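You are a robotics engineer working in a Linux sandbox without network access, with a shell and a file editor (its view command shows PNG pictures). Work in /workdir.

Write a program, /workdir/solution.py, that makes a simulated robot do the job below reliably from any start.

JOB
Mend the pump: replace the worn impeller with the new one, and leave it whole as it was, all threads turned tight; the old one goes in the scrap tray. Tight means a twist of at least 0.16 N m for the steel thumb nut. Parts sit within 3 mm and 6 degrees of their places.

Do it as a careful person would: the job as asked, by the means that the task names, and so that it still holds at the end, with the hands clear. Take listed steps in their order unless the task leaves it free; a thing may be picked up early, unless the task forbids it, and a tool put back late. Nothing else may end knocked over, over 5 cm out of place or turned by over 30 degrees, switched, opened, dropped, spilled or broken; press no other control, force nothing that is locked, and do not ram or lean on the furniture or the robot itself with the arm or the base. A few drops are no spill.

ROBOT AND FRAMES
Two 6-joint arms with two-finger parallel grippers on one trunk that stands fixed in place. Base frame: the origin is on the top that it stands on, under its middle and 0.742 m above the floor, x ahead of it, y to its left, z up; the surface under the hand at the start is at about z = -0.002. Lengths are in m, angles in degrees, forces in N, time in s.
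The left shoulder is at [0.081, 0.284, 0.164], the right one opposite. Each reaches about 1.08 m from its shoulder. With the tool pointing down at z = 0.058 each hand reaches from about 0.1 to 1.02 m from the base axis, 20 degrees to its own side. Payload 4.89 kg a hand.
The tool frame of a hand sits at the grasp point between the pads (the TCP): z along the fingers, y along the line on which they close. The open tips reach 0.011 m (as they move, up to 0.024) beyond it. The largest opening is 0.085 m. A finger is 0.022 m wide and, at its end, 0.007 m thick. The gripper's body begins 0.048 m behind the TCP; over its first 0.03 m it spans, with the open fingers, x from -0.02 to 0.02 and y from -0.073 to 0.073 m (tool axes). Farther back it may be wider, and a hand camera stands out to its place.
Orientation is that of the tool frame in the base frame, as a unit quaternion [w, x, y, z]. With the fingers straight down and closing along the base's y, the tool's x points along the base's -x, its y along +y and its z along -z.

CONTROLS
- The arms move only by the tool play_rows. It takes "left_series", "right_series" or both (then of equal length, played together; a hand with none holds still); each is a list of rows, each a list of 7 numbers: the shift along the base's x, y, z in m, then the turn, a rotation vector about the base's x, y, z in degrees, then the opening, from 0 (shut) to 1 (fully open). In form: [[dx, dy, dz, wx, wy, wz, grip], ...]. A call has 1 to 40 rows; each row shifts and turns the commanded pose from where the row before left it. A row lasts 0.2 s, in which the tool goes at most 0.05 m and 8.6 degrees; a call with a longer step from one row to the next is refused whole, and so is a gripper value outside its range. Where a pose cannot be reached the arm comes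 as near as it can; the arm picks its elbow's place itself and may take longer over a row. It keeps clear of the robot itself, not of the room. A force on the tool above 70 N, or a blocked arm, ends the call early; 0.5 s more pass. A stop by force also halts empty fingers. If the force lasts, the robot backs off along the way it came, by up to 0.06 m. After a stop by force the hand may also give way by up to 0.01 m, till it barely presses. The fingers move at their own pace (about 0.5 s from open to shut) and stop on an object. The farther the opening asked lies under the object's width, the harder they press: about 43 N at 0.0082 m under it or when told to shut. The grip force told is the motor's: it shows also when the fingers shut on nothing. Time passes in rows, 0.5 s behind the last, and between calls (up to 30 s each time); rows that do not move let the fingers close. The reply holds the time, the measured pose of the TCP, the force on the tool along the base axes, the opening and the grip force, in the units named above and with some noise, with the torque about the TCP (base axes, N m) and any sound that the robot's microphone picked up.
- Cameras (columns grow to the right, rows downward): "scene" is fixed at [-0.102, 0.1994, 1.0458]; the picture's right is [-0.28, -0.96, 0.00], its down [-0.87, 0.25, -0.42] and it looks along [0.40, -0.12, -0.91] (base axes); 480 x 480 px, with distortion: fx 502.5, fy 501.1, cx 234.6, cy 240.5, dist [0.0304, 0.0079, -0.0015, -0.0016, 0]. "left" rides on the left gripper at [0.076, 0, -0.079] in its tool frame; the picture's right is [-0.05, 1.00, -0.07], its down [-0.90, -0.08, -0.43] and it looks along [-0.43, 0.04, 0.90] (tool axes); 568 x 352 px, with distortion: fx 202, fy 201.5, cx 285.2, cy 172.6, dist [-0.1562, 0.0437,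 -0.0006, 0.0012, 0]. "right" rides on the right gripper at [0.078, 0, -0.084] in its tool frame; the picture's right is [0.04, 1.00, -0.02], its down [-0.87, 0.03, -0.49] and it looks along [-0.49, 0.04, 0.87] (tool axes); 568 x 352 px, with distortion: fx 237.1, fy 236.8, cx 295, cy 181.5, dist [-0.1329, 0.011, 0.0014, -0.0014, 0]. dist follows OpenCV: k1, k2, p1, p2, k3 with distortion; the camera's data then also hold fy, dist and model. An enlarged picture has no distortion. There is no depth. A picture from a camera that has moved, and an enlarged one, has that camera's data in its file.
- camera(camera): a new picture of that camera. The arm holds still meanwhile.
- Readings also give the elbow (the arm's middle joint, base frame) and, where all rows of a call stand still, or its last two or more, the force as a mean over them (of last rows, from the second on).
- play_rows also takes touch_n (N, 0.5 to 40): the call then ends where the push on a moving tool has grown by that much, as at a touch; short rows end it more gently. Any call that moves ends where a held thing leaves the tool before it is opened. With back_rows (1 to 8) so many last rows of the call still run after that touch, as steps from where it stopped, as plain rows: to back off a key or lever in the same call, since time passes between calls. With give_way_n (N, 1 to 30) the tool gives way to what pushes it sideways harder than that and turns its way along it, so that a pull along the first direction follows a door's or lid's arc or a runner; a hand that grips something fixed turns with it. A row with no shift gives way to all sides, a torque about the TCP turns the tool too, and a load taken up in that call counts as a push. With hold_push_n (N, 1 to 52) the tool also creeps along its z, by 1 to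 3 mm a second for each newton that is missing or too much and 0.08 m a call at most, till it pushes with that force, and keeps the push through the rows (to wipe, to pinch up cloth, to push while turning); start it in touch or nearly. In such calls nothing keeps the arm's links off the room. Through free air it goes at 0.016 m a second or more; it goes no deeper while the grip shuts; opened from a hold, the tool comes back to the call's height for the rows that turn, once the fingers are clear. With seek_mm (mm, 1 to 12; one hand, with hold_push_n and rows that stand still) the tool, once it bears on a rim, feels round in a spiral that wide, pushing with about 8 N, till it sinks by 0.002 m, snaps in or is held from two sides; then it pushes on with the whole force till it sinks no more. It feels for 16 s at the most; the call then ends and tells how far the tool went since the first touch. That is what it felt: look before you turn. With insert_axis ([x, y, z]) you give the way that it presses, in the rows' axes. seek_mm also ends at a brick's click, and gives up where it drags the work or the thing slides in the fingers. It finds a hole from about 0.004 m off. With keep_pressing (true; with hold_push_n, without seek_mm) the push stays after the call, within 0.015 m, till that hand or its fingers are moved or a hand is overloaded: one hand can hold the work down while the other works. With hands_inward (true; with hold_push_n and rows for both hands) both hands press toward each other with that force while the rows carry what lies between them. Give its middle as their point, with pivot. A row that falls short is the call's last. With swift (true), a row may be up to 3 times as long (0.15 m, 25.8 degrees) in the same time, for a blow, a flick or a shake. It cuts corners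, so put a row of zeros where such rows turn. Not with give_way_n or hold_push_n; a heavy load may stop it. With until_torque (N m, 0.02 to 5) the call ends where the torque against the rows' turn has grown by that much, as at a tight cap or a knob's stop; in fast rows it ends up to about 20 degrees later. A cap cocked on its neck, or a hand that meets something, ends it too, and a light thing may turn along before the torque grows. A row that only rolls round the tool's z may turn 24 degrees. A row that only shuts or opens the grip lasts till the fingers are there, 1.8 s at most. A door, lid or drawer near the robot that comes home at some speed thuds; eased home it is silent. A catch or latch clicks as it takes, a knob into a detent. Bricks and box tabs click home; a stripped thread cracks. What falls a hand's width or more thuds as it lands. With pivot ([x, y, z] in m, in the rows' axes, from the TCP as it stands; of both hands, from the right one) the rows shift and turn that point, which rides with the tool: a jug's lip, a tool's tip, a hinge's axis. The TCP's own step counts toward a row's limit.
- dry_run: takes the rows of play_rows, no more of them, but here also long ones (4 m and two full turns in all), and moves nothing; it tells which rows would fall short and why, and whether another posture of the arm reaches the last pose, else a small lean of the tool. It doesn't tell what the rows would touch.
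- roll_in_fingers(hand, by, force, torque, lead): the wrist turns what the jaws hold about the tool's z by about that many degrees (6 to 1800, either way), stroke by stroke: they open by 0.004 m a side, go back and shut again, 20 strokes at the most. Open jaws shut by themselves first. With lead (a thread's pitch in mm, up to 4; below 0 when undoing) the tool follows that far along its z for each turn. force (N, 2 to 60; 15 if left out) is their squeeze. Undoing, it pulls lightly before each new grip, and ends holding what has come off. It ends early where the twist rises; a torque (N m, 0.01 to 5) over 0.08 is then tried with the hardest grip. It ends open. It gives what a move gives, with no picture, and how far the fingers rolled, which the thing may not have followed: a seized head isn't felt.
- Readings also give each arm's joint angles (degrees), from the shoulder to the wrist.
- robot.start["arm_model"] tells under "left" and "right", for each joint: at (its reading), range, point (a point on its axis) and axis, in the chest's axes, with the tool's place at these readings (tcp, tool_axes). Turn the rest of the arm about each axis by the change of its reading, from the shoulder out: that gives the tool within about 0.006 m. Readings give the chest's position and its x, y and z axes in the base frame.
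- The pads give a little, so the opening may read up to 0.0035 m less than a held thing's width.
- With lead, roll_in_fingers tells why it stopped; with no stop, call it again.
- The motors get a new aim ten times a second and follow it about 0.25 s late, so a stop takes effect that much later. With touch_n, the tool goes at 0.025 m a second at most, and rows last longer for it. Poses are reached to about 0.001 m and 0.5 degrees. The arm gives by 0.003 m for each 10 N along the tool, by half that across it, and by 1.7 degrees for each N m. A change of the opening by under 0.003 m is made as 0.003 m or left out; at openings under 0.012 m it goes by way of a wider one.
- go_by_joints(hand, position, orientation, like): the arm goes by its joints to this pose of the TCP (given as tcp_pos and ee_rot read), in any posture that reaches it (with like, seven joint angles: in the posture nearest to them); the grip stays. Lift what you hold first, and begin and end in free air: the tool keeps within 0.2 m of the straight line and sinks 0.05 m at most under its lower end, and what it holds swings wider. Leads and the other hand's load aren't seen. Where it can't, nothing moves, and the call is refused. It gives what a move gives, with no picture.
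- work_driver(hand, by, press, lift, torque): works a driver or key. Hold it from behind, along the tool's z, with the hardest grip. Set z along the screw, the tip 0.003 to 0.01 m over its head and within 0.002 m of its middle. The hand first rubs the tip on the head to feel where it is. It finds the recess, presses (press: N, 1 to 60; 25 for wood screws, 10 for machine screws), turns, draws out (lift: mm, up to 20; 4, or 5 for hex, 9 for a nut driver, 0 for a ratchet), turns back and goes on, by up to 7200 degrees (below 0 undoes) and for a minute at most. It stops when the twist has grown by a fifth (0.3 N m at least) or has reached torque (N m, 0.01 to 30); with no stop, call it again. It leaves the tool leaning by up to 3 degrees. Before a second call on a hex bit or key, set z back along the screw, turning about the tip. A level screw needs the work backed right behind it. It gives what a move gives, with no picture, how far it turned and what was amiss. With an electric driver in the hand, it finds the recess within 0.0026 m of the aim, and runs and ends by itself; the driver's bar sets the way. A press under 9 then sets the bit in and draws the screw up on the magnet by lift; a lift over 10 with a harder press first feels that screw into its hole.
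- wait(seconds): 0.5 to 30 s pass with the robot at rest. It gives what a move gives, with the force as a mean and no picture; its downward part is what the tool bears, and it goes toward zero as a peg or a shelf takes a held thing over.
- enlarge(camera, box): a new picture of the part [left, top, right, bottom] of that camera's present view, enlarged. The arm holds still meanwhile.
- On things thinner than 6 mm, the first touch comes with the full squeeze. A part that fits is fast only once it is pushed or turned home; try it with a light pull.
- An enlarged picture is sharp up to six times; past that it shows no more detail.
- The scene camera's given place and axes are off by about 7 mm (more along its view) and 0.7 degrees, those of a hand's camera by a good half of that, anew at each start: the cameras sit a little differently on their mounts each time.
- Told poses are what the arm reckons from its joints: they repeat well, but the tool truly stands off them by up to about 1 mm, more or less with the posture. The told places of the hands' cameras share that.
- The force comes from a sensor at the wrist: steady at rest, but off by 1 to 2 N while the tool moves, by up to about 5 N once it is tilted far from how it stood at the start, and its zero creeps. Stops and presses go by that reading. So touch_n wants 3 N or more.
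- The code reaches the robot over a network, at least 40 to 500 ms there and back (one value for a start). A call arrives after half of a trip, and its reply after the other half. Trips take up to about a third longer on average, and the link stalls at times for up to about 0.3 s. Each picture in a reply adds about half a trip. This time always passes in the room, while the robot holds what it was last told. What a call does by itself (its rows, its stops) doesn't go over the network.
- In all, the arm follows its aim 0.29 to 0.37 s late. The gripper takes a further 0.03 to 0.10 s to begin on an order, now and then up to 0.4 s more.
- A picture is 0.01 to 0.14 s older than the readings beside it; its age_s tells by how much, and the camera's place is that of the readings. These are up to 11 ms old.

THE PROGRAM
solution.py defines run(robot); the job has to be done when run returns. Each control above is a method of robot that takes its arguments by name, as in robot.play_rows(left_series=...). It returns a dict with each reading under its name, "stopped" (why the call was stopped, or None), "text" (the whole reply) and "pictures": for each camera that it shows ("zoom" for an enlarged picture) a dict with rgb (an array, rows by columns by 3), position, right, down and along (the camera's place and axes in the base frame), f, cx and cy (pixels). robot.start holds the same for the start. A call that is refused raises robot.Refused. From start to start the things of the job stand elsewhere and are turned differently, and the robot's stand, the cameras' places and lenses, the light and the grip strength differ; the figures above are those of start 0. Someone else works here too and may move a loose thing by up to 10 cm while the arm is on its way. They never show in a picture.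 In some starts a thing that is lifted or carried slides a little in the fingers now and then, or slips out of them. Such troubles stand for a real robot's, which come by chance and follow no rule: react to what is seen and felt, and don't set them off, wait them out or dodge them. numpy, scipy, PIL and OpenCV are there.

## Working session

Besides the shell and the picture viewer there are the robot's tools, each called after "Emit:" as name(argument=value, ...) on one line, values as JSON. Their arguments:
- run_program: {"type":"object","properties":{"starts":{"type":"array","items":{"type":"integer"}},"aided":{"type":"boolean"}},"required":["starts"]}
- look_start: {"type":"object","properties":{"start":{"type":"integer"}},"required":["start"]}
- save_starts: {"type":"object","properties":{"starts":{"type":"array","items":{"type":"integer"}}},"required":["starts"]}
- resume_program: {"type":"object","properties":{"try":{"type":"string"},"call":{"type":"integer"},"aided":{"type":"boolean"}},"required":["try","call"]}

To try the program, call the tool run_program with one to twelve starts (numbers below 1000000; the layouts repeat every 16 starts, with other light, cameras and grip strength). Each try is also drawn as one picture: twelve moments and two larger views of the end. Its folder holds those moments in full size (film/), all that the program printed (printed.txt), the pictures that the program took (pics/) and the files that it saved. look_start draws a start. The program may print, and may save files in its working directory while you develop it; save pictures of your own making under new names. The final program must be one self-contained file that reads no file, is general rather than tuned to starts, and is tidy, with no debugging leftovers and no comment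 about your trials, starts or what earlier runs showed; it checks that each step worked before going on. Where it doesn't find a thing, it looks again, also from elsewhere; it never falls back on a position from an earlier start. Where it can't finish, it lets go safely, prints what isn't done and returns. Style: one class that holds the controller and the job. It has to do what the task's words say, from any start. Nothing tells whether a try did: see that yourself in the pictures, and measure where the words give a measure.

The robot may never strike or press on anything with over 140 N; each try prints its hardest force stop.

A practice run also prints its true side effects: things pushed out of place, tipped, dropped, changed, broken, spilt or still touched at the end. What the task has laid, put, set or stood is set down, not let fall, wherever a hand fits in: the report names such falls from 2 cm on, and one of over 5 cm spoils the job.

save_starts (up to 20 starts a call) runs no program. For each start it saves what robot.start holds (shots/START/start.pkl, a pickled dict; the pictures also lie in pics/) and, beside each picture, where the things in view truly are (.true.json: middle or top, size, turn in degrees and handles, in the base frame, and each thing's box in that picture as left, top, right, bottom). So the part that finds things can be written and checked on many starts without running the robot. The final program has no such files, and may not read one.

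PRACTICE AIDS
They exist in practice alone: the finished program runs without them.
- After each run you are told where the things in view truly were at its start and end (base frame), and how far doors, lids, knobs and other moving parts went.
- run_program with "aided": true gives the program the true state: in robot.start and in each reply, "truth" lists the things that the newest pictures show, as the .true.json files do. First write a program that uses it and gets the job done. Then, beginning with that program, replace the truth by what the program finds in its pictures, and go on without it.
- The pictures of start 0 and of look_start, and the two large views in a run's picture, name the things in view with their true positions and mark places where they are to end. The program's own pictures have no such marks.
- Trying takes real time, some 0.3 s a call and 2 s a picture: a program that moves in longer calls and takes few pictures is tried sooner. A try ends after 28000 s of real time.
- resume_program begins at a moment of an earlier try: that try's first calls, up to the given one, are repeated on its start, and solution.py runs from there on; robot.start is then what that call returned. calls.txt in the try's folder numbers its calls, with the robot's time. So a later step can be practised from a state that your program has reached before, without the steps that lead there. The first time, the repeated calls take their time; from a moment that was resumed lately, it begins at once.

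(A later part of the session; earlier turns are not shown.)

```bash
cd /workdir && sed -n 420,1100p my/sol.py
```

```text
        self.bench, self.scale = 0.0, 1.0
        self.axis, self.studs, self.pump_yaw, self.tray = None, None, 0.0, None
        self.parts = []
        self.held = None

    # ------------------------------------------------------------ moving

    def call(self, control, **arguments):
        reply = getattr(self.robot, control)(**arguments)
        self.readings.update(reply)
        return reply

    def pose(self, hand=None):
        hand = hand or self.hand
        axes = Rotation.from_quat(np.roll(self.readings[hand + "_ee_rot"], -1)).as_matrix()
        lean = Rotation.align_vectors([axes[:, 2]], [-UP])[0]
        joints = self.readings[hand + "_joint angles"]
        wound = 180 + SIDE[hand] * (joints[6] - joints[0])
        yaw = wound + wrap(angle_of(lean.inv().apply(axes[:, 0])) - wound)
        return np.r_[self.readings[hand + "_tcp_pos"], yaw, lean.as_rotvec(degrees=True)[:2]]

    def opening(self):
        return self.readings[self.hand + "_opening"]

    def force(self):
        return np.array(self.readings[self.hand + "_force"]) - self.idle_force

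    def outward(self, turn):
        """The yaw that has the camera turned by so much from the trunk toward the hand's own side."""
        return 180.0 - SIDE[self.hand] * turn

    def rows(self, path):
        grip = float(np.clip(self.jaws[self.hand] / WIDEST, 0, 1))
        return [[*(b - a)[:3].tolist(),
                 *Rotation.from_matrix(axes_of(b) @ axes_of(a).T).as_rotvec(degrees=True).tolist(), grip]
                for a, b in zip(path, path[1:])]

    def path(self, poses, step, turn):
        path = [self.aim[self.hand]]
        for pose in poses:
            change = pose - path[-1]
            count = max(1, np.linalg.norm(change[:3]) / step, (abs(change[3]) + np.linalg.norm(change[4:])) / turn)
            path += list(np.linspace(path[-1], pose, int(np.ceil(count)) + 1)[1:])
        return path

    def play(self, *poses, step=0.045, still=0, **options):
        """Plays a path through the poses; gives the reason if it was stopped."""
        path = self.path(poses, step, 8.3)
        rows = self.rows(path + path[-1:] * still)
        for first in range(0, len(rows), 40):
            stopped = self.call("play_rows", **{self.hand + "_series": rows[first:first + 40]}, **options)["stopped"]
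            if stopped:
                break
        self.aim[self.hand] = self.pose() if stopped or "hold_push_n" in options else path[-1]
        self.check_hold(stopped)
        return stopped

    def check_hold(self, stopped):
        part = self.held
        if part and ("left the tool" in (stopped or "") or self.opening() < part.pinch - 0.004):
            self.held, part.place = None, "lost"
            part.top = self.pose()[:3]
            raise LookupError(f"the {part.name} slipped out of the fingers")

    def move(self, *poses, step=0.045, still=0):
        """Goes through free air, and makes sure that it arrives."""
        for _ in range(3):
            stopped = self.play(*poses, step=step, still=still)
            if stopped:
                raise RuntimeError(f"the arm was stopped on its way ({stopped})")
            error = self.pose() - poses[-1]
            if np.linalg.norm(error[:3]) < 0.0018 and np.linalg.norm(error[3:]) < 1.2:
                return
            self.aim[self.hand], poses = self.pose(), poses[-1:]
        raise RuntimeError("the arm cannot reach a pose that the job needs")

    def settle(self, pose, step=0.01):
        """Goes to a pose and works the joints' slack out of its level position."""
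        self.move(pose, step=step)
        for _ in range(8):
            error = pose - self.pose()
            if np.linalg.norm(error[:2]) < 0.00022 and abs(error[3]) < 0.4:
                break
            self.play(self.aim[self.hand] + error * [0.9, 0.9, 0, 0.6, 0, 0])
        self.aim[self.hand] = np.r_[self.aim[self.hand][:3], self.aim[self.hand][3:]]
        self.play(still=3)
        self.idle_force = np.array(self.readings[self.hand + "_force"])

    def grip(self, opening):
        self.jaws[self.hand] = opening
        self.play(still=2)

    def lower(self, z, touch, step=0.001):
        """Sinks toward a height till the push has grown by touch; tells whether it did."""
        return bool(self.play(at_height(self.aim[self.hand], z), step=step, touch_n=touch))

    def relax(self):
        """Gives way to what pushes the tool."""
        for _ in range(4):
            self.play(still=3)
            if np.linalg.norm(self.force()) < 3:
                break
            self.play(shifted(self.aim[self.hand], self.force() * [0.00012, 0.00012, 0.00027]), step=0.003)
        self.aim[self.hand] = self.pose()

    def reaches(self, *poses):
        try:
            reply = self.robot.dry_run(**{self.hand + "_series": self.rows(self.path(poses, 0.15, 45))})
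        except self.robot.Refused:
            return False
        return "fall short" not in reply["text"]

    def stand_back(self):
        """Takes the hand up and over to its own side."""
        home = pose_at([0.44, SIDE[self.hand] * 0.3, 0.46], 180)
        self.move(at_height(self.aim[self.hand], home[2]), home)

    # ------------------------------------------------------------ what is in the way

    def height(self, nominal):
        return self.bench + nominal * self.scale

    def obstacles(self, margin, skip=None):
        """Heights of everything on the bench, widened by a margin; -1 where it is bare."""
        heights = self.terrain.copy()

        def add(mask, z):
            heights[mask] = np.maximum(heights[mask], z)

        add(apart(CELLS, [0, 0]) < 0.055, 0.1)
        add((np.abs(CELLS[..., 1]) < 0.028) & (CELLS[..., 0] < 0.055), 0.16)
        if self.axis is not None:
            add(apart(CELLS, self.axis) < 0.085 * self.scale, -0.5)
            add(apart(CELLS, self.axis) < 0.068 * self.scale, self.height(0.072))
            for stud in self.studs:
                add(apart(CELLS, stud) < 0.007 * self.scale, self.height(STUD_TOP))
        if self.tray:
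            outside = outside_tray(CELLS, *self.tray)
            add(outside < 0, -0.5)
            add((outside < 0) & (outside > -0.006), self.bench + TRAY_RIM)
        for part in self.parts:
            if part is not skip and part.place in ("pump", "bench"):
                if part.kind == "housing":
                    add(apart(CELLS, part.top) < part.radius, part.top[2] - EAR_DEPTH * self.scale)
                add(apart(CELLS, part.top) < part.width / 2 + CELL / 2, part.top[2])
        return cv2.dilate(heights, disc(margin / CELL))

    def clearance(self, heights, pose, opening):
        points = hand_points(pose, opening)
        return (points[:, 2] - read_map(heights, points)).min()

    def route(self, goal):
        """Poses that lead up, over everything on the way, and down to the goal."""
        start, heights = self.aim[self.hand], self.obstacles(0.015)
        z = max(start[2], goal[2])
        for pose in np.linspace(start, goal, 16):
            z = max(z, pose[2] + 0.012 - self.clearance(heights, pose, self.opening()))
            if self.held:
                rim = self.held.radius * bearing(np.arange(0, 360, 30.0)) * np.linspace(0, 1, 4)[:, None, None]
                z = max(z, read_map(heights, pose[:3] + rim).max() + self.held.height - self.held.offset[2] + 0.02)
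        return at_height(start, z), at_height(goal, z), goal

    def travel(self, goal, still=0):
        self.move(*self.route(goal), still=still)

    # ------------------------------------------------------------ looking

    def snap(self, centre, half):
        """An enlarged picture of a level square, as the robot reckons that its camera stands."""
        pose, lens = self.pose(), self.lens[self.hand]
        outline = centre + bearing(np.arange(0, 360, 22.5)) * np.r_[np.broadcast_to(half, 2), 0]
        pixels = project(remounted(lens, self.mount_error[self.hand]), (outline - pose[:3]) @ axes_of(pose))
        size = np.array(lens["rgb"].shape[1::-1])
        low = np.clip(pixels.min(0), 0, size - 56)
        high = np.clip(pixels.max(0), 56, size)
        grow = np.maximum(56 - (high - low), 0) / 2
        box = np.r_[np.maximum(low - grow, 0), np.minimum(high + grow, size)]
        return self.robot.enlarge(camera=self.hand, box=[int(edge) for edge in box])["pictures"]["zoom"]

    def look(self, centre, half):
        return remounted(self.snap(centre, half), self.mount_error[self.hand])

    def eye_pose(self, eye, yaw, nod):
        pose = pose_at(eye, yaw, nod)
        return shifted(pose, -axes_of(pose) @ self.lens[self.hand]["position"])

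    def survey(self, nudge=0.0):
        """Looks over the whole bench, and maps where it is bare."""
        pictures = []
        for (x, y), (target_x, target_y) in SURVEY:
            nod = 13 + np.degrees(np.arctan2(target_y - y, 0.48))
            pose = self.eye_pose([x + nudge, SIDE[self.hand] * y, 0.48], self.outward(90), nod)
            self.move(at_height(self.aim[self.hand], max(pose[2], self.aim[self.hand][2])), pose, still=2)
            pictures.append(self.snap(np.array([target_x, SIDE[self.hand] * target_y, 0]), (0.32, 0.15)))
        self.views = [(self.hand, *view) for view in zip(pictures, bench_masks(pictures))]
        self.map_bench()

    def pictures(self):
        return [remounted(picture, self.mount_error[hand]) for hand, picture, _ in self.views]

    def empty_at(self, z):
        """Cells through which, at that height, the bare bench was seen."""
        cells = cells_at(z)
        return np.any([sample(view[2], picture, cells) > 0.5 for view, picture in zip(self.views, self.pictures())], 0)

    def map_bench(self):
        """Finds the tray, and takes what else is large for a board that leans away from the robot."""
        score, *tray = find_tray(self.pictures(), self.bench + TRAY_RIM - 0.005)
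        self.tray = tray if score > 0.35 else None
        self.bare = self.empty_at(self.bench)
        unknown = ~self.bare & (CELLS[..., 0] > 0.17)
        if self.axis is not None:
            unknown &= apart(CELLS, self.axis) > 0.09
        if self.tray:
            unknown &= outside_tray(CELLS, *self.tray) > 0.008
        large = cv2.morphologyEx(np.uint8(unknown), cv2.MORPH_OPEN, np.ones((1, 51), np.uint8))
        large = (cv2.dilate(large, disc(0.04 / CELL)) > 0) & unknown
        rise = ndimage.maximum_filter1d(np.cumsum(large, 0), 41, axis=1) * CELL * 1.7
        self.terrain = np.float32(np.where(large, np.minimum(rise, 0.3), -1))

    def vantages(self, point, yaw, skip=None):
        """Moves the camera to one place after another from which it has a free view of a point."""
        heights, eyes = self.obstacles(0.006, skip), []
        z = max(point[2] + 0.17, self.height(0.26))
        for offset, nod in ((0.078, 0), (0.0, 15), (0.14, 0)):
            for turn in (90, -90, 0, 45, -45, 135, -135):
                eye = at_height(point + offset * bearing(yaw + turn), z)
                ray = np.linspace(point + UP * 0.004, eye, 60)
                pose = self.eye_pose(eye, yaw + turn, nod)
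                if (abs(pose[3] - self.outward(110)) <= 125 and all(apart(eye, other) > 0.07 for other in eyes)
                        and (read_map(heights, ray) < ray[:, 2]).all()
                        and self.clearance(heights, pose, self.opening()) > 0.005 and self.reaches(*self.route(pose))):
                    eyes.append(eye)
                    self.travel(pose, still=2)
                    yield

    def face_of(self, part, guess, reach):
        """Takes a picture of a part that stands upright; gives its top face, or None."""
        picture = self.look(guess, part.radius + reach)
        face = find_face(picture, guess, part.rings, self.scale, reach)
        face.picture = picture
        good = face.score > 0.4 and face.fit > 0.4 and abs(face.size - 1) < 0.06
        if good and part.kind == "impeller":
            good = find_vanes(picture, face.centre, self.scale)[0] > 0.35
        return face if good else None

    def sight(self, part, reach=0.012):
        """Measures from two sides where an upright part stands; tells whether it is there."""
        faces, misses, guess = [], 0, part.top
        for _ in self.vantages(part.top, self.outward(60), part):
            face = self.face_of(part, guess, 0.006 if faces else reach)
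            if face:
                faces.append(face)
                guess = face.centre
            misses += not face
            if len(faces) == 2 or misses == 3:
                break
        if len(faces) < 2:
            return False
        part.rays = [face.ray for face in faces]
        top = meeting_point(part.rays)
        if abs(top[2] - part.top[2]) > 0.006:
            return False
        part.top = top
        finder = {"impeller": find_vanes, "housing": find_ears}.get(part.kind)
        if finder:
            part.yaw = max(finder(face.picture, top, self.scale) for face in faces)[1]
        return True

    def strays(self, part):
        """Places of things on the bench that are not accounted for, the likeliest for the part first."""
        solid = ~self.empty_at(self.bench + 0.004)
        solid &= apart(CELLS, self.axis) > 0.066 * self.scale
        if self.tray:
            solid &= outside_tray(CELLS, *self.tray) > 0.004
        for other in self.parts:
            if other is not part and other.place == "bench":
                solid &= apart(CELLS, other.top) > other.radius + 0.004
        radius = 0.035 if part.kind == "housing" else part.radius
        distance = apart(level_grid(np.zeros(3), radius + 0.02, CELL), [0, 0])
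        inner, outer = distance < radius, (distance > radius + 0.005) & (distance < radius + 0.015)
        score = correlate(solid, inner / inner.sum() - outer / outer.sum())
        for _ in range(4):
            at = np.unravel_index(score.argmax(), score.shape)
            if score[at] < 0.4:
                return
            score[apart(CELLS, CELLS[at]) < radius + 0.01] = -1
            yield np.r_[CELLS[at], self.bench + part.height]

    def find(self, part):
        """Finds a loose part where it was last seen, or else anywhere on the bench."""
        if part.place == "bench" and self.sight(part):
            return
        for nudge in ((None,) if part.place == "unseen" else ()) + (0.0, 0.04):
            part.place = "lost"
            if nudge is not None:
                self.survey(nudge)
            for part.top in self.strays(part):
                if self.sight(part, 0.016):
                    part.place = "bench"
                    return
        raise RuntimeError(f"the {part.name} cannot be found")

    # ------------------------------------------------------------ measuring the pump

    def find_pump(self):
        """Rough places of the tops of the pump's three nuts."""
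        distance = apart(level_grid(np.zeros(3), 0.11, CELL), [0, 0])
        inner, outer = distance < 0.06, (distance > 0.085) & (distance < 0.105)
< truncated lines 310-353 >
...0.02, 0.21, 70, 25), (0.03, 0.04, 0.2, 30, 0)):
            middle = nuts.mean(0)
            pose = pose_at([middle[0] + ahead, middle[1] + SIDE[self.hand] * aside, z], self.outward(turn), nod)
            if not self.reaches(pose):
                continue
            self.move(pose, still=3)
            scale = apart(nuts, middle).mean() / STUD_CIRCLE
            reach = 0.016 if len(sightings) < 9 else 0.006
            for index, nut in enumerate(nuts):
                raw = self.snap(nut, 0.012 + reach)
                picture = remounted(raw, self.mount_error[self.hand])
                face = find_face(picture, nut, SHAPES["nut"]["rings"], scale, reach, 0.08)
                if face.score > 0.4 and face.fit > 0.45:
                    sightings.append((index, raw, (face.centre - picture["position"]) @ camera_axes(picture)))
            overhead = overhead or self.snap(middle, 0.08)
            if sightings:
                self.mount_error[self.hand], nuts, miss = fit_mount(sightings, nuts)
        if len(sightings) < 12 or miss > 0.0003:
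            raise RuntimeError("the pump cannot be measured well enough")
        return nuts, remounted(overhead, self.mount_error[self.hand])

    def measure_pump(self):
        nuts = self.find_pump()
        self.choose_hand(nuts)
        self.grip(0.06)
        self.studs, overhead = self.calibrate(nuts)
        self.axis = self.studs.mean(0)
        self.scale = apart(self.studs, self.axis).mean() / STUD_CIRCLE
        inlet = self.add_part("housing", "housing", "pump")
        inlet.top = at_height(self.axis, self.studs[:, 2].min() + inlet.seat - STUD_TOP * self.scale)
        self.bench = inlet.top[2] - inlet.seat
        self.map_bench()
        if not self.sight(inlet):
            raise RuntimeError("the pump's inlet cannot be seen")
        self.bench = inlet.top[2] - inlet.seat
        ears = [angle_of(stud - self.axis) for stud in self.studs]
        ear = ears[0] + np.mean(wrap(np.array(ears) - ears[0], 120))
        self.pump_yaw = inlet.yaw = ear_opposite_outlet(overhead, inlet.top, self.scale, ear)
        return inlet

    def add_part(self, name, kind, place):
        shape = SHAPES[kind]
        part = SimpleNamespace(name=name, kind=kind, place=place, flats=shape["flats"], rings=shape["rings"],
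                               yaw=self.pump_yaw, rays=[], offset=None, pinch=0.0,
                               **{key: shape[key] * self.scale for key in ("radius", "height", "width", "depth", "seat")})
        part.top = at_height(self.axis, self.bench + part.seat)
        self.parts.append(part)
        return part

    # ------------------------------------------------------------ taking and setting down

    def grip_yaws(self, part, yaw=None):
        """The yaws at which the pads meet the part squarely, the handiest first."""
        first = (part.yaw if yaw is None else yaw) + (90 if part.kind == "impeller" else 0)
        handy = self.outward(70)
        yaws = handy + wrap(first - handy, part.flats) + part.flats * np.arange(-9, 10)
        return sorted(yaws[np.abs(yaws - self.outward(80)) <= 140], key=lambda yaw: abs(yaw - handy))

    def grip_pose(self, part, yaw):
        return pose_at(part.top + UP * (tip_reach(part.width) - part.depth), yaw)

    def reach_round(self, part, pose, gap):
        """Brings the open fingers down on both sides of a part."""
        above = shifted(pose, UP * (part.depth + 0.008))
        self.jaws[self.hand] = part.width + 2 * gap
        self.travel(above)
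        if self.lower(pose[2] + 0.001, 6, step=0.003):
            self.move(above)
            raise LookupError(f"something is in the fingers' way at the {part.name}")
        self.settle(pose)

    def close_on(self, part):
        self.grip(0)
        if abs(self.opening() - part.width) > 0.003:
            self.grip(part.width + 0.012)
            raise LookupError(f"the fingers did not close on the {part.name}")
        self.now_holding(part)

    def now_holding(self, part):
        pose = self.pose()
        self.held, part.place, part.pinch = part, "hand", self.opening()
        part.offset = Rotation.from_euler("z", -pose[3], degrees=True).apply(part.top - pose[:3])
        part.twist = part.yaw - pose[3]

    def holding_pose(self, top, yaw):
        """The pose that brings the held part's top to a place."""
        return pose_at(top - Rotation.from_euler("z", yaw, degrees=True).apply(self.held.offset), yaw)

    def held_top(self):
        pose = self.pose()
        return pose[:3] + Rotation.from_euler("z", pose[3], degrees=True).apply(self.held.offset)

    def let_go(self, place):
        part = self.held
        part.top, part.yaw, part.place = self.held_top(), self.pose()[3] + part.twist, place
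        self.held = None
        self.grip(part.width + 0.01)
        self.move(shifted(self.pose(), UP * (part.depth + 0.015)), step=0.012)

    def pick_up(self, part):
        """Takes a loose part from the bench."""
        self.find(part)
        gap = 0.006
        for margin in (0.015, 0.006, 0.003):
            heights = self.obstacles(margin, part)
            poses = [self.grip_pose(part, yaw) for yaw in self.grip_yaws(part)]
            pose = next((pose for pose in poses if self.clearance(heights, pose, part.width + 2 * gap) > 0.003
                         and self.reaches(*self.route(pose))), None)
            if pose is not None:
                break
        else:
            raise RuntimeError(f"the {part.name} is out of reach")
        self.reach_round(part, pose, gap)
        face = self.face_of(part, part.top, 0.004)
        if not face or apart(face.centre, part.top) > 0.002:
            raise LookupError(f"the {part.name} has been moved")
        part.top = meeting_point(part.rays + [face.ray])
        self.close_on(part)
        self.check_grip(part)
        self.move(shifted(self.aim[self.hand], UP * 0.02), step=0.008)

    def check_grip(self, part):
        self.play(still=1)
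        self.face_of(part, self.held_top(), 0.006)

    def free_spots(self, part):
        """Bare places that leave room for a part and for the hand round it, the nearest first."""
        free = self.bare & (self.obstacles(0, part) == -1)
        room = ndimage.distance_transform_edt(free) * CELL
        tall = ndimage.distance_transform_edt(self.obstacles(0, part) < self.bench + 0.035) * CELL
        other = self.base["left" if self.hand == "right" else "right"]
        handy = ((apart(CELLS, self.base[self.hand]) > 0.27) & (apart(CELLS, other) > 0.32)
                 & (CELLS[..., 0] > 0.12) & (np.abs(CELLS[..., 1]) < 0.36))
        for slack in (0.04, 0.028, 0.018):
            roomy = handy & (room > part.radius + slack) & (tall > 0.03 + slack)
            cost = np.where(roomy, apart(CELLS, self.axis) + 0.3 * apart(CELLS, self.base[self.hand]), np.inf)
            for _ in range(6):
                at = np.unravel_index(cost.argmin(), cost.shape)
                if np.isinf(cost[at]):
                    break
                cost[apart(CELLS, CELLS[at]) < 0.03] = np.inf
                yield np.r_[CELLS[at], self.bench + part.height]

    def set_down(self, pose):
        """Lowers the held part till it stands; tells whether that was at the height expected."""
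        self.travel(shifted(pose, UP * 0.035))
        touched = self.lower(pose[2] + 0.007, 5, step=0.003) or self.lower(pose[2] - 0.006, 4)
        return touched and self.pose()[2] < pose[2] + 0.009

    def put_aside(self):
        part = self.held
        heights = self.obstacles(0.012)
        for spot in self.free_spots(part):
            pose = self.holding_pose(spot, self.grip_yaws(part, -part.twist + self.pose()[3] * 0 + part.twist + part.yaw)[0])
            if self.clearance(heights, pose, part.width + 0.012) > 0.005 and self.reaches(*self.route(pose)):
                if self.set_down(pose):
                    return self.let_go("bench")
        raise RuntimeError(f"there is no room to set the {part.name} down")

    def scrap(self):
        """Sets the held impeller down in the tray."""
        part = self.held
        if not self.tray:
            self.survey(0.04)
        if not self.tray:
            raise RuntimeError("the scrap tray cannot be found")
        centre, yaw = self.tray
        heights = self.obstacles(0.006)
        for shift in sorted(level_grid(np.zeros(3), 0.02, 0.02).reshape(-1, 3), key=np.linalg.norm):
            top = at_height(centre + shift, self.bench + TRAY_FLOOR + part.height)
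            for turn in sorted(range(0, 211, 30), key=lambda turn: abs(turn - 70)):
                pose = self.holding_pose(top, self.outward(turn))
                if self.clearance(heights, pose, part.width + 0.01) > 0.002 and self.reaches(*self.route(pose)):
                    if self.set_down(pose):
                        return self.let_go("tray")
        raise RuntimeError("the scrap tray is out of reach")

    # ------------------------------------------------------------ taking the pump apart

    def roll(self, way, force, torque):
        reply = self.call("roll_in_fingers", hand=self.hand, by=way * 1800, force=force, torque=torque,
                          lead=way * THREAD_PITCH_MM)
        self.aim[self.hand], self.jaws[self.hand] = self.pose(), self.opening()
        return reply["stopped"] or ""

    def unscrew(self, nut):
        pose = self.grip_pose(nut, self.sweep()[0])
        self.reach_round(nut, pose, 0.005)
        for _ in range(7):
            if "come off" in self.roll(-1, 30, 0.8):
                self.jaws[self.hand] = 0
                nut.top = nut.top + self.pose()[:3] - pose[:3]
                self.now_holding(nut)
                self.play(shifted(self.aim[self.hand], UP * 0.02), step=0.003)
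                self.check_grip(nut)
                return
            self.settle(at_height(pose, min(self.pose()[2], pose[2] + THREAD_LENGTH)))
        raise RuntimeError(f"the {nut.name} does not come off")

    def pull_off(self, part):
        """Grips a part of the pump and draws it straight up off its shaft or studs."""
        if part.kind == "impeller":
            scores = [find_vanes(self.look(part.top, part.radius + 0.003), part.top, self.scale)
                      for _, _ in zip(range(2), self.vantages(part.top, self.outward(60), part))]
            part.yaw = max(scores)[1]
        part.top = at_height(self.axis, part.top[2])
        heights = self.obstacles(0.003, part)
        poses = [self.grip_pose(part, yaw) for yaw in self.grip_yaws(part)]
        pose = max(poses, key=lambda pose: min(self.clearance(heights, pose, part.width + 0.01), 0.004))
        self.reach_round(part, pose, 0.005)
        self.close_on(part)
        self.check_grip(part)
        if self.play(shifted(self.aim[self.hand], UP * 0.04), step=0.002):
            self.relax()
            self.let_go("pump")
            raise LookupError(f"the {part.name} does not come off")
        self.check_grip(part)

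    # ------------------------------------------------------------ building it up

    def slip_over(self, part, place, tip, yaw, push):
        """Guides the held part over the tip of its shaft or studs, and pushes it down."""
        entry = self.holding_pose(at_height(place, tip), yaw)
        self.travel(shifted(entry, UP * 0.015))
        self.check_grip(part)
        self.settle(shifted(entry, UP * 0.002), step=0.004)
        home = entry[2] - (tip - self.bench - part.seat)
        self.lower(home - 0.004, 5, step=0.0008)
        if self.pose()[2] > entry[2] - 0.003:
            self.play(still=10, hold_push_n=push, seek_mm=3)
            self.relax()
        if self.pose()[2] > entry[2] - 0.003:
            raise RuntimeError(f"the {part.name} does not go on")
        self.lower(home - 0.012, push)
        self.relax()

    def press_home(self, part, opening, push):
        """Presses on a part's top with the fingertips."""
        pose = pose_at(at_height(self.axis, part.top[2] + tip_reach(opening) + 0.003), self.pose()[3])
        self.grip(opening)
        self.settle(pose, step=0.004)
        self.lower(pose[2] - 0.012, 5)
        self.play(still=15, hold_push_n=push)
        part.top = at_height(self.axis, self.pose()[2] - tip_reach(opening))
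        self.relax()
        self.move(shifted(self.pose(), UP * 0.02), step=0.01)

    def fit_impeller(self, part):
        self.pick_up(part)
        yaw = self.grip_yaws(part, self.pump_yaw + 30)[0]
        self.slip_over(part, self.axis, self.height(SHAFT_TOP) + part.height, yaw, 22)
        self.let_go("pump")
        self.press_home(part, 0.009, 48)
        self.sight(part)

    def fit_cap(self, part):
        self.pick_up(part)
        self.slip_over(part, self.axis, self.height(SHAFT_TOP) + part.height, self.grip_yaws(part, self.pump_yaw)[0], 12)
        self.let_go("pump")
        self.press_home(part, 0.002, 52)
        self.sight(part)

    def fit_housing(self, part):
        self.pick_up(part)
        yaw = self.outward(70) + wrap(self.pump_yaw - part.twist - self.outward(70))
        self.slip_over(part, self.axis, self.height(STUD_TOP + EAR_DEPTH + 0.005), yaw, 15)
        self.let_go("pump")
        self.sight(part)

    def fit_nut(self, nut, stud):
        self.pick_up(nut)
        self.slip_over(nut, stud, self.height(STUD_TOP) + nut.height, self.sweep()[1], 6)
        nut.top, nut.place, self.held = at_height(stud, self.held_top()[2]), "pump", None
        self.tighten(nut)
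        self.sight(nut)

    def tighten(self, nut):
        nut.top = at_height(nut.top, self.bench + nut.seat)
        pose = self.grip_pose(nut, self.sweep()[1])
        for _ in range(6):
            if "torque asked" in self.roll(1, 20, TIGHT_NM):
                self.move(shifted(self.pose(), UP * 0.03), step=0.012)
                return
            self.settle(at_height(pose, max(self.pose()[2], pose[2])))
        raise RuntimeError(f"the {nut.name} does not tighten")

    # ------------------------------------------------------------ the job

    def mend(self):
        self.hand = "left"
        self.change_hand()
        housing = self.measure_pump()
        nuts = [self.add_part("thumb nut", "nut", "pump") for _ in self.studs]
        for nut, stud in zip(nuts, self.studs):
            nut.top = stud
        cap = self.add_part("shaft cap", "cap", "pump")
        worn = self.add_part("worn impeller", "impeller", "pump")
        new = self.add_part("new impeller", "impeller", "unseen")
        self.find(new)
        for nut in nuts:
            self.unscrew(nut)
            self.put_aside()
        for part in (housing, cap):
            self.pull_off(part)
            self.put_aside()
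        self.pull_off(worn)
        self.scrap()
        self.fit_impeller(new)
        self.fit_cap(cap)
        self.fit_housing(housing)
        for nut, stud in zip(nuts, self.studs):
            self.fit_nut(nut, stud)
        self.stand_back()


def run(robot):
    PumpRepair(robot).mend()
```

```bash
cd /workdir && cat my/harness.py mk.sh my/dev.py my/mont.py
```

```text
# ======================= development harness =======================
import pickle as _pk, traceback as _tb, time as _time, sys as _sys, functools as _ft, inspect as _insp
np.set_printoptions(precision=4, suppress=True, linewidth=200)
_LOG = []; _PICS = []; _STATE = dict(n=0, t=0, T={}, depth=0)
def _log(*a): _LOG.append('%4d %6.1f ' % (_STATE['n'], _STATE['t']) + ' ' * _STATE['depth'] + ' '.join(str(x) for x in a))
def _brief(x):
    if isinstance(x, SimpleNamespace):
        if hasattr(x, 'name'): return f'<{x.name} {x.place} {x.top} y{x.yaw:.1f}>'
        if hasattr(x, 'score'): return f'<face s{x.score:.2f} f{x.fit:.2f} z{x.size:.4f} {x.centre}>'
    if isinstance(x, dict): return '<pic>'
    if isinstance(x, (tuple, list)): return '(' + ', '.join(_brief(y) for y in x[:6]) + ')'
    if isinstance(x, np.ndarray): return str(x).replace('\n', '') if x.size < 20 else '<arr>'
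    if isinstance(x, (float, np.floating)): return '%.4f' % x
    return str(x)[:120]
class _Spy:
    def __init__(s, r): s._r = r; s.start = r.start; s.Refused = r.Refused; s.job = None
    def __getattr__(s, name):
        f = getattr(s._r, name)
        def g(**k):
            r = f(**k); _STATE['n'] += 1; _STATE['t'] = r.get('time_s', _STATE['t']); h = s.job.hand
            ex = [l.split('; the commanded')[0].replace(' (%s hand)' % h, '').replace('the force on the tool changed by as much as was asked', 'touch') for l in r['text'].split('\n') if l and not l.startswith(('left_', 'right_', 'left joints', 'right joints', 'chest', 'time_s'))]
            if name in ('enlarge', 'camera'):
                p = dict(list(r['pictures'].values())[0]); p['rgb'] = cv2.imencode('.png', p['rgb'])[1]
                _PICS.append(dict(n=_STATE['n'], pic=p, err=s.job.mount_error[h].copy(), pose=s.job.pose(), hand=h, truth=r.get('truth'), tag=[fr.function for fr in _insp.stack(0)[1:12] if fr.function not in ('w', 'snap', 'look')], scale=s.job.scale))
                d = {}
                for o in r.get('truth') or []:
                    if 'centre' in o and o['name'] != 'leaflet': d.setdefault(o['name'], []).append((tuple(o['centre']), o['yaw'], o['tilt']))
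                for n, v in d.items():
                    old = _STATE['T'].setdefault(n, [])
                    for o in v:
                        if o not in old[-6:]: old.append(o); _log('  TRUE', n, *o, 'rel', ((np.array(o[0]) - s.job.pose()[:3]) * 1e3).round(1))
            elif name == 'dry_run':
                if 'short' in r['text']: _log('  . dry', r['text'][:130])
            else:
                o = {a: b for a, b in k.items() if not a.endswith('_series') and a != 'hand'}
                _log('  .', name[:4], len(k.get(h + '_series', [])), o or '', s.job.__class__.pose(SimpleNamespace(readings=r, hand=h))[:4], 'F', r[h + '_force'], 'Tz', r[h + '_wrist_torque'][2], 'o', r[h + '_opening'], 'g', r[h + '_grasp_force'], ex or '')
            return r
        return g
def _wrap(f, name, enter):
    @_ft.wraps(f)
    def w(*a, **k):
        args = ', '.join(_brief(x) for x in a if not isinstance(x, PumpRepair))
        if enter: _log('>', name, args); _STATE['depth'] += 1
        try: r = f(*a, **k)
        except Exception as e:
            _STATE['depth'] -= enter; _log('!!', name, repr(e)); raise
        _STATE['depth'] -= enter
        parts = [_brief(x) for x in a if isinstance(x, SimpleNamespace) and hasattr(x, 'name')]
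        if r is not None or parts: _log('<', name, _brief(r) if r is not None else '', *parts[:1] if enter else '')
        return r
    return w
_QUIET = set('__init__ call pose opening force outward rows path play check_hold move settle grip lower reaches height obstacles clearance route travel snap look eye_pose pictures empty_at sweep grip_yaws grip_pose holding_pose held_top add_part now_holding roll face_of'.split()) | set(globals().get('_MORE_QUIET', []))
for _n, _f in list(vars(PumpRepair).items()):
    if _insp.isfunction(_f) and _n not in _QUIET and not _insp.isgeneratorfunction(_f): setattr(PumpRepair, _n, _wrap(_f, _n, 1))
for _n in [n for n in list(globals()) if n.startswith('find_') or n in ('fit_mount', 'fit_held')]: globals()[_n] = _wrap(globals()[_n], _n, 0)
def print(*a): _log('PRINT', *a)
def run(robot):
    spy = _Spy(robot); t0 = _time.process_time(); w0 = _time.time()
    job = spy.job = PumpRepair(spy)
    try: globals().get('_experiment', PumpRepair.mend)(job)
    except Exception: _log(_tb.format_exc()); _sys.stdout.write(_tb.format_exc().strip().split('\n')[-1][:150] + '\n')
    _log('cpu', _time.process_time() - t0, 'wall', _time.time() - w0)
    _sys.stdout.write('\n'.join(l[:140] for l in _LOG if 'PRINT' in l)[-500:])
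    open('log.txt', 'w').write('\n'.join(_LOG) + '\n')
    _pk.dump(dict(log=_PICS), open('d.pkl', 'wb'))
#!/bin/sh
cd /workdir && cat my/sol.py my/harness.py $@ > solution.py && python3 -c "import solution"
import pickle,cv2,numpy as np,glob
np.set_printoptions(precision=4,suppress=True,linewidth=170)
def load(d,name='d.pkl'):
    D=pickle.load(open(f'/workdir/runs/{d}/{name}','rb'))
    for e in D['log']: e['pic']['rgb']=cv2.imdecode(e['pic']['rgb'],1)
    return D
def mont(ims,cols,out='/workdir/my/m.png',scale=1):
    ims=[np.dstack([i]*3) if i.ndim==2 else i for i in ims]
    h=max(i.shape[0] for i in ims);w=max(i.shape[1] for i in ims)
    M=np.zeros(((len(ims)+cols-1)//cols*h,cols*w,3),np.uint8)
    for k,i in enumerate(ims): M[k//cols*h:k//cols*h+i.shape[0],k%cols*w:k%cols*w+i.shape[1]]=i
    if scale!=1: M=cv2.resize(M,None,fx=scale,fy=scale,interpolation=cv2.INTER_AREA)
    cv2.imwrite(out,M[:,:,::-1])
S12=[f'012_start{i}' for i in (0,1,2,3,4,6,7,9,12,13,14,15)]
import cv2,sys,numpy as np
out,cols=sys.argv[1],int(sys.argv[2]); fs=sys.argv[3:]
ims=[cv2.imread(f) for f in fs]
for im,f in zip(ims,fs): cv2.putText(im,f.split('/')[-1][:-4],(4,16),0,0.5,(0,255,255),1)
h=max(i.shape[0] for i in ims);w=max(i.shape[1] for i in ims)
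rows=(len(ims)+cols-1)//cols
M=np.zeros((rows*h,cols*w,3),np.uint8)
for k,i in enumerate(ims): M[k//cols*h:k//cols*h+i.shape[0],k%cols*w:k%cols*w+i.shape[1]]=i
cv2.imwrite(out,M)
```

```bash
cd /workdir && sed -n 722,780p my/sol.py; ls runs/013_start1; tail -60 runs/013_start1/log.txt | cut -c1-220
```

```text
    # ------------------------------------------------------------ measuring the pump

    def find_pump(self):
        """Rough places of the tops of the pump's three nuts."""
        distance = apart(level_grid(np.zeros(3), 0.11, CELL), [0, 0])
        inner, outer = distance < 0.06, (distance > 0.085) & (distance < 0.105)
        for nudge in (0.0, 0.04):
            self.survey(nudge)
            score = correlate(~self.empty_at(0.065), inner / inner.sum() - outer / outer.sum())
            score[CELLS[..., 0] < 0.09] = -1
            if self.tray:
                score[outside_tray(CELLS, *self.tray) < 0.02] = -1
            for _ in range(3):
                peak = CELLS[np.unravel_index(score.argmax(), score.shape)]
                near = apart(CELLS, peak) < 0.06
                guess = np.r_[CELLS[near & (score > score.max() - 0.03)].mean(0), STUD_TOP]
                score[near] = -1
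                pose = self.eye_pose(at_height(guess + 0.03 * bearing(self.outward(90)), 0.46), self.outward(90), 15)
                if self.reaches(pose):
                    self.move(pose, still=2)
                    quality, nuts = find_nuts(self.snap(guess, 0.09), guess)
                    if quality > 0.35:
                        return nuts
        raise RuntimeError("the pump cannot be found")

    def sweep(self):
        """The yaws between which the wrist rolls a nut, with the camera turned away from the trunk."""
        return sorted([self.outward(48), self.outward(205)])

    def choose_hand(self, nuts):
        """Keeps this hand if it can turn all three nuts; else changes to the other one."""
        low, high = self.sweep()
        for nut in nuts:
            place = nut + 0.012 * bearing(angle_of(nut - nuts.mean(0)))
            if not self.reaches(pose_at(at_height(place, 0.3), low), pose_at(place, low), pose_at(place, high)):
                if SIDE[self.hand] * nuts[:, 1].mean() < 0:
                    self.change_hand()
                return

    def change_hand(self):
        self.stand_back()
        self.hand = "left" if self.hand == "right" else "right"

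    def calibrate(self, nuts):
        """Views the nuts from all round, which tells both their places and how the camera is mounted."""
        sightings, overhead = [], None
        # the TCP's shift ahead and toward its own side, its height, the camera's turn and the nod
        for ahead, aside, z, turn, nod in ((0, -0.04, 0.33, 90, 15), (0, 0, 0.31, 200, 0), (0, 0.05, 0.2, 195, 0),
                                           (0.05, 0, 0.2, 120, 0), (0, 0.04, 0.2, 90, -10),
                                           (0.03, -0.02, 0.21, 70, 25), (0.03, 0.04, 0.2, 30, 0)):
            middle = nuts.mean(0)
            pose = pose_at([middle[0] + ahead, middle[1] + SIDE[self.hand] * aside, z], self.outward(turn), nod)
            if not self.reaches(pose):
                continue
            self.move(pose, still=3)
            scale = apart(nuts, middle).mean() / STUD_CIRCLE
            reach = 0.016 if len(sightings) < 9 else 0.006
            for index, nut in enumerate(nuts):
calls.txt
d.pkl
film
film.png
log.txt
pics
printed.txt
solution.py
 100  245.4   < set_down True
 100  245.4   > let_go bench
 101  246.8      . play 2  [  0.2961   0.2528   0.0218 116.4022] F [0.5, 1.3, 1.1] Tz 0.01 o 0.0324 g 0.1 
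 102  248.2      . play 3  [  0.2963   0.2527   0.048  116.4022] F [0.3, 1.1, 0.0] Tz -0.01 o 0.0324 g 0.1 
 102  248.2  > unscrew <thumb nut pump [0.1578 0.0912 0.121 ] y-3.7>
 102  248.2   > reach_round <thumb nut pump [0.1578 0.0912 0.121 ] y-3.7>, [  0.1578   0.0912   0.1338 -25.      -0.      -0.    ], 0.0050
 103  253.4      . play 22  [  0.1579   0.0906   0.1528 -25.07  ] F [0.0, 0.8, 0.7] Tz 0.0 o 0.0324 g 0.0 
 104  255.4      . play 6 {'touch_n': 6} [  0.1577   0.0909   0.1348 -24.9581] F [0.2, 0.0, 0.7] Tz 0.0 o 0.0324 g 0.0 
 105  256.3      . play 1  [  0.1579   0.0908   0.1339 -24.9581] F [0.1, 0.7, 0.7] Tz 0.0 o 0.0324 g 0.1 
 106  257.3      . play 1  [  0.1579   0.0909   0.1339 -24.9581] F [0.2, 0.2, 0.6] Tz 0.0 o 0.0324 g 0.0 
 107  258.3      . play 1  [  0.1579   0.0909   0.1339 -24.9581] F [0.1, 1.0, 0.6] Tz 0.01 o 0.0324 g 0.1 
 108  259.2      . play 1  [  0.1576   0.0919   0.1337 -25.07  ] F [0.3, 0.5, 0.5] Tz 0.02 o 0.0324 g 0.1 
 109  260.2      . play 1  [  0.1579   0.091    0.1337 -25.07  ] F [-0.8, -0.1, 0.0] Tz 0.01 o 0.0324 g 0.0 
 110  261.2      . play 1  [  0.1579   0.091    0.1337 -24.9581] F [-0.9, -0.3, -0.1] Tz 0.01 o 0.0324 g 0.1 
 111  262.2      . play 1  [  0.1578   0.0916   0.1339 -24.9581] F [-0.7, -0.4, -0.7] Tz 0.01 o 0.0324 g 0.0 
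 112  263.1      . play 1  [  0.1577   0.0915   0.1339 -24.9581] F [-0.7, -0.4, -0.6] Tz 0.01 o 0.0324 g 0.0 
 113  264.1      . play 1  [  0.1577   0.0915   0.1339 -24.9581] F [-0.3, -0.2, -0.8] Tz 0.01 o 0.0324 g 0.2 
 114  265.4      . play 3  [  0.1578   0.0915   0.1339 -24.9581] F [-0.5, -0.3, -0.8] Tz 0.0 o 0.0324 g 0.2 
 114  265.4   < reach_round  <thumb nut pump [0.1578 0.0912 0.121 ] y-3.7>
 115  335.4     . roll 0 {'by': -1800, 'force': 30, 'torque': 0.8, 'lead': -0.8} [  0.1585   0.0906   0.1359 284.7929] F [-0.3, 1.2, -0.4] Tz 0.0 o 0.034 g 0.1 ['fingers rolled: -1030.0', 'strokes: 6']
 116  343.8     . play 38  [  0.158    0.0906   0.1357 -24.9581] F [0.2, 1.2, 0.4] Tz 0.0 o 0.034 g 0.0 
 117  344.7     . play 1  [  0.158    0.0906   0.1357 -24.9581] F [0.0, 0.9, 0.2] Tz 0.0 o 0.034 g 0.0 
 118  345.7     . play 1  [  0.1584   0.0919   0.1355 -24.9581] F [-0.2, 0.6, -0.2] Tz 0.0 o 0.034 g 0.1 
 119  346.7     . play 1  [  0.1575   0.0917   0.1354 -24.9581] F [-0.1, 0.8, -0.5] Tz 0.01 o 0.034 g 0.1 
 120  347.6     . play 1  [  0.1578   0.0907   0.1353 -24.9581] F [-0.2, 0.3, 0.2] Tz 0.01 o 0.034 g 0.1 
 121  348.6     . play 1  [  0.1574   0.0916   0.1355 -24.9581] F [0.1, 0.3, -0.3] Tz 0.0 o 0.034 g 0.1 
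 122  349.5     . play 1  [  0.1574   0.0916   0.1355 -24.9581] F [-0.1, 0.6, -0.2] Tz 0.01 o 0.034 g 0.0 
 123  350.5     . play 1  [  0.1589   0.0909   0.1354 -24.9581] F [0.2, 1.3, -0.4] Tz 0.01 o 0.034 g 0.0 
 124  351.5     . play 1  [  0.1579   0.0905   0.1353 -24.9581] F [0.6, 0.9, 0.0] Tz 0.01 o 0.034 g 0.1 
 125  352.8     . play 3  [  0.1579   0.0906   0.1353 -24.9581] F [0.5, 0.9, -0.2] Tz 0.01 o 0.034 g 0.1 
 126  405.4     . roll 0 {'by': -1800, 'force': 30, 'torque': 0.8, 'lead': -0.8} [  0.1582   0.0911   0.142  284.5415] F [0.5, 0.3, -0.7] Tz 0.01 o 0.0227 g 33.1 ['fingers rolled: -850.0', 'strokes: 5', 'stopped: it has 
 127  407.6     . play 7  [  0.158    0.0912   0.162  284.5415] F [0.4, 0.8, -0.6] Tz 0.0 o 0.0227 g 32.9 
 127  407.6   > check_grip <thumb nut hand [0.1582 0.0911 0.1292] y-3.7>
 128  408.6      . play 1  [  0.158    0.0912   0.162  284.5415] F [0.5, 0.8, -0.7] Tz 0.0 o 0.0227 g 33.0 
 129  408.6      TRUE steel thumb nut (0.296, 0.253, 0.003) 176.0 0 rel [ 138.   161.8 -159. ]
 129  408.6      TRUE steel thumb nut (0.159, 0.091, 0.144) -18.0 0 rel [  1.   -0.2 -18. ]
 129  408.6    < find_face <face s0.79 f0.91 z1.0065 [0.1578 0.0925 0.1492]>
 129  408.6   < check_grip  <thumb nut hand [0.1582 0.0911 0.1292] y-3.7>
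 129  408.6  < unscrew  <thumb nut hand [0.1582 0.0911 0.1292] y-3.7>
 129  408.6  > put_aside 
 129  408.6  !! put_aside RuntimeError('there is no room to set the thumb nut down')
 129  408.6 !! mend RuntimeError('there is no room to set the thumb nut down')
 129  408.6 Traceback (most recent call last):
  File "solution.py", line 1150, in run
    try: globals().get('_experiment', PumpRepair.mend)(job)
         ~~~~~~~~~~~~~~~~~~~~~~~~~~~~~~~~~~~~~~~~~~~~~^^^^^
  File "solution.py", line 1134, in w
    try: r = f(*a, **k)
             ~^^^^^^^^^
  File "solution.py", line 1073, in mend
    self.put_aside()
    ~~~~~~~~~~~~~~^^
  File "solution.py", line 1134, in w
    try: r = f(*a, **k)
             ~^^^^^^^^^
  File "solution.py", line 929, in put_aside
    raise RuntimeError(f"there is no room to set the {part.name} down")
RuntimeError: there is no room to set the thumb nut down

 129  408.6 cpu 5.474272389 wall 376.4194974899292
```

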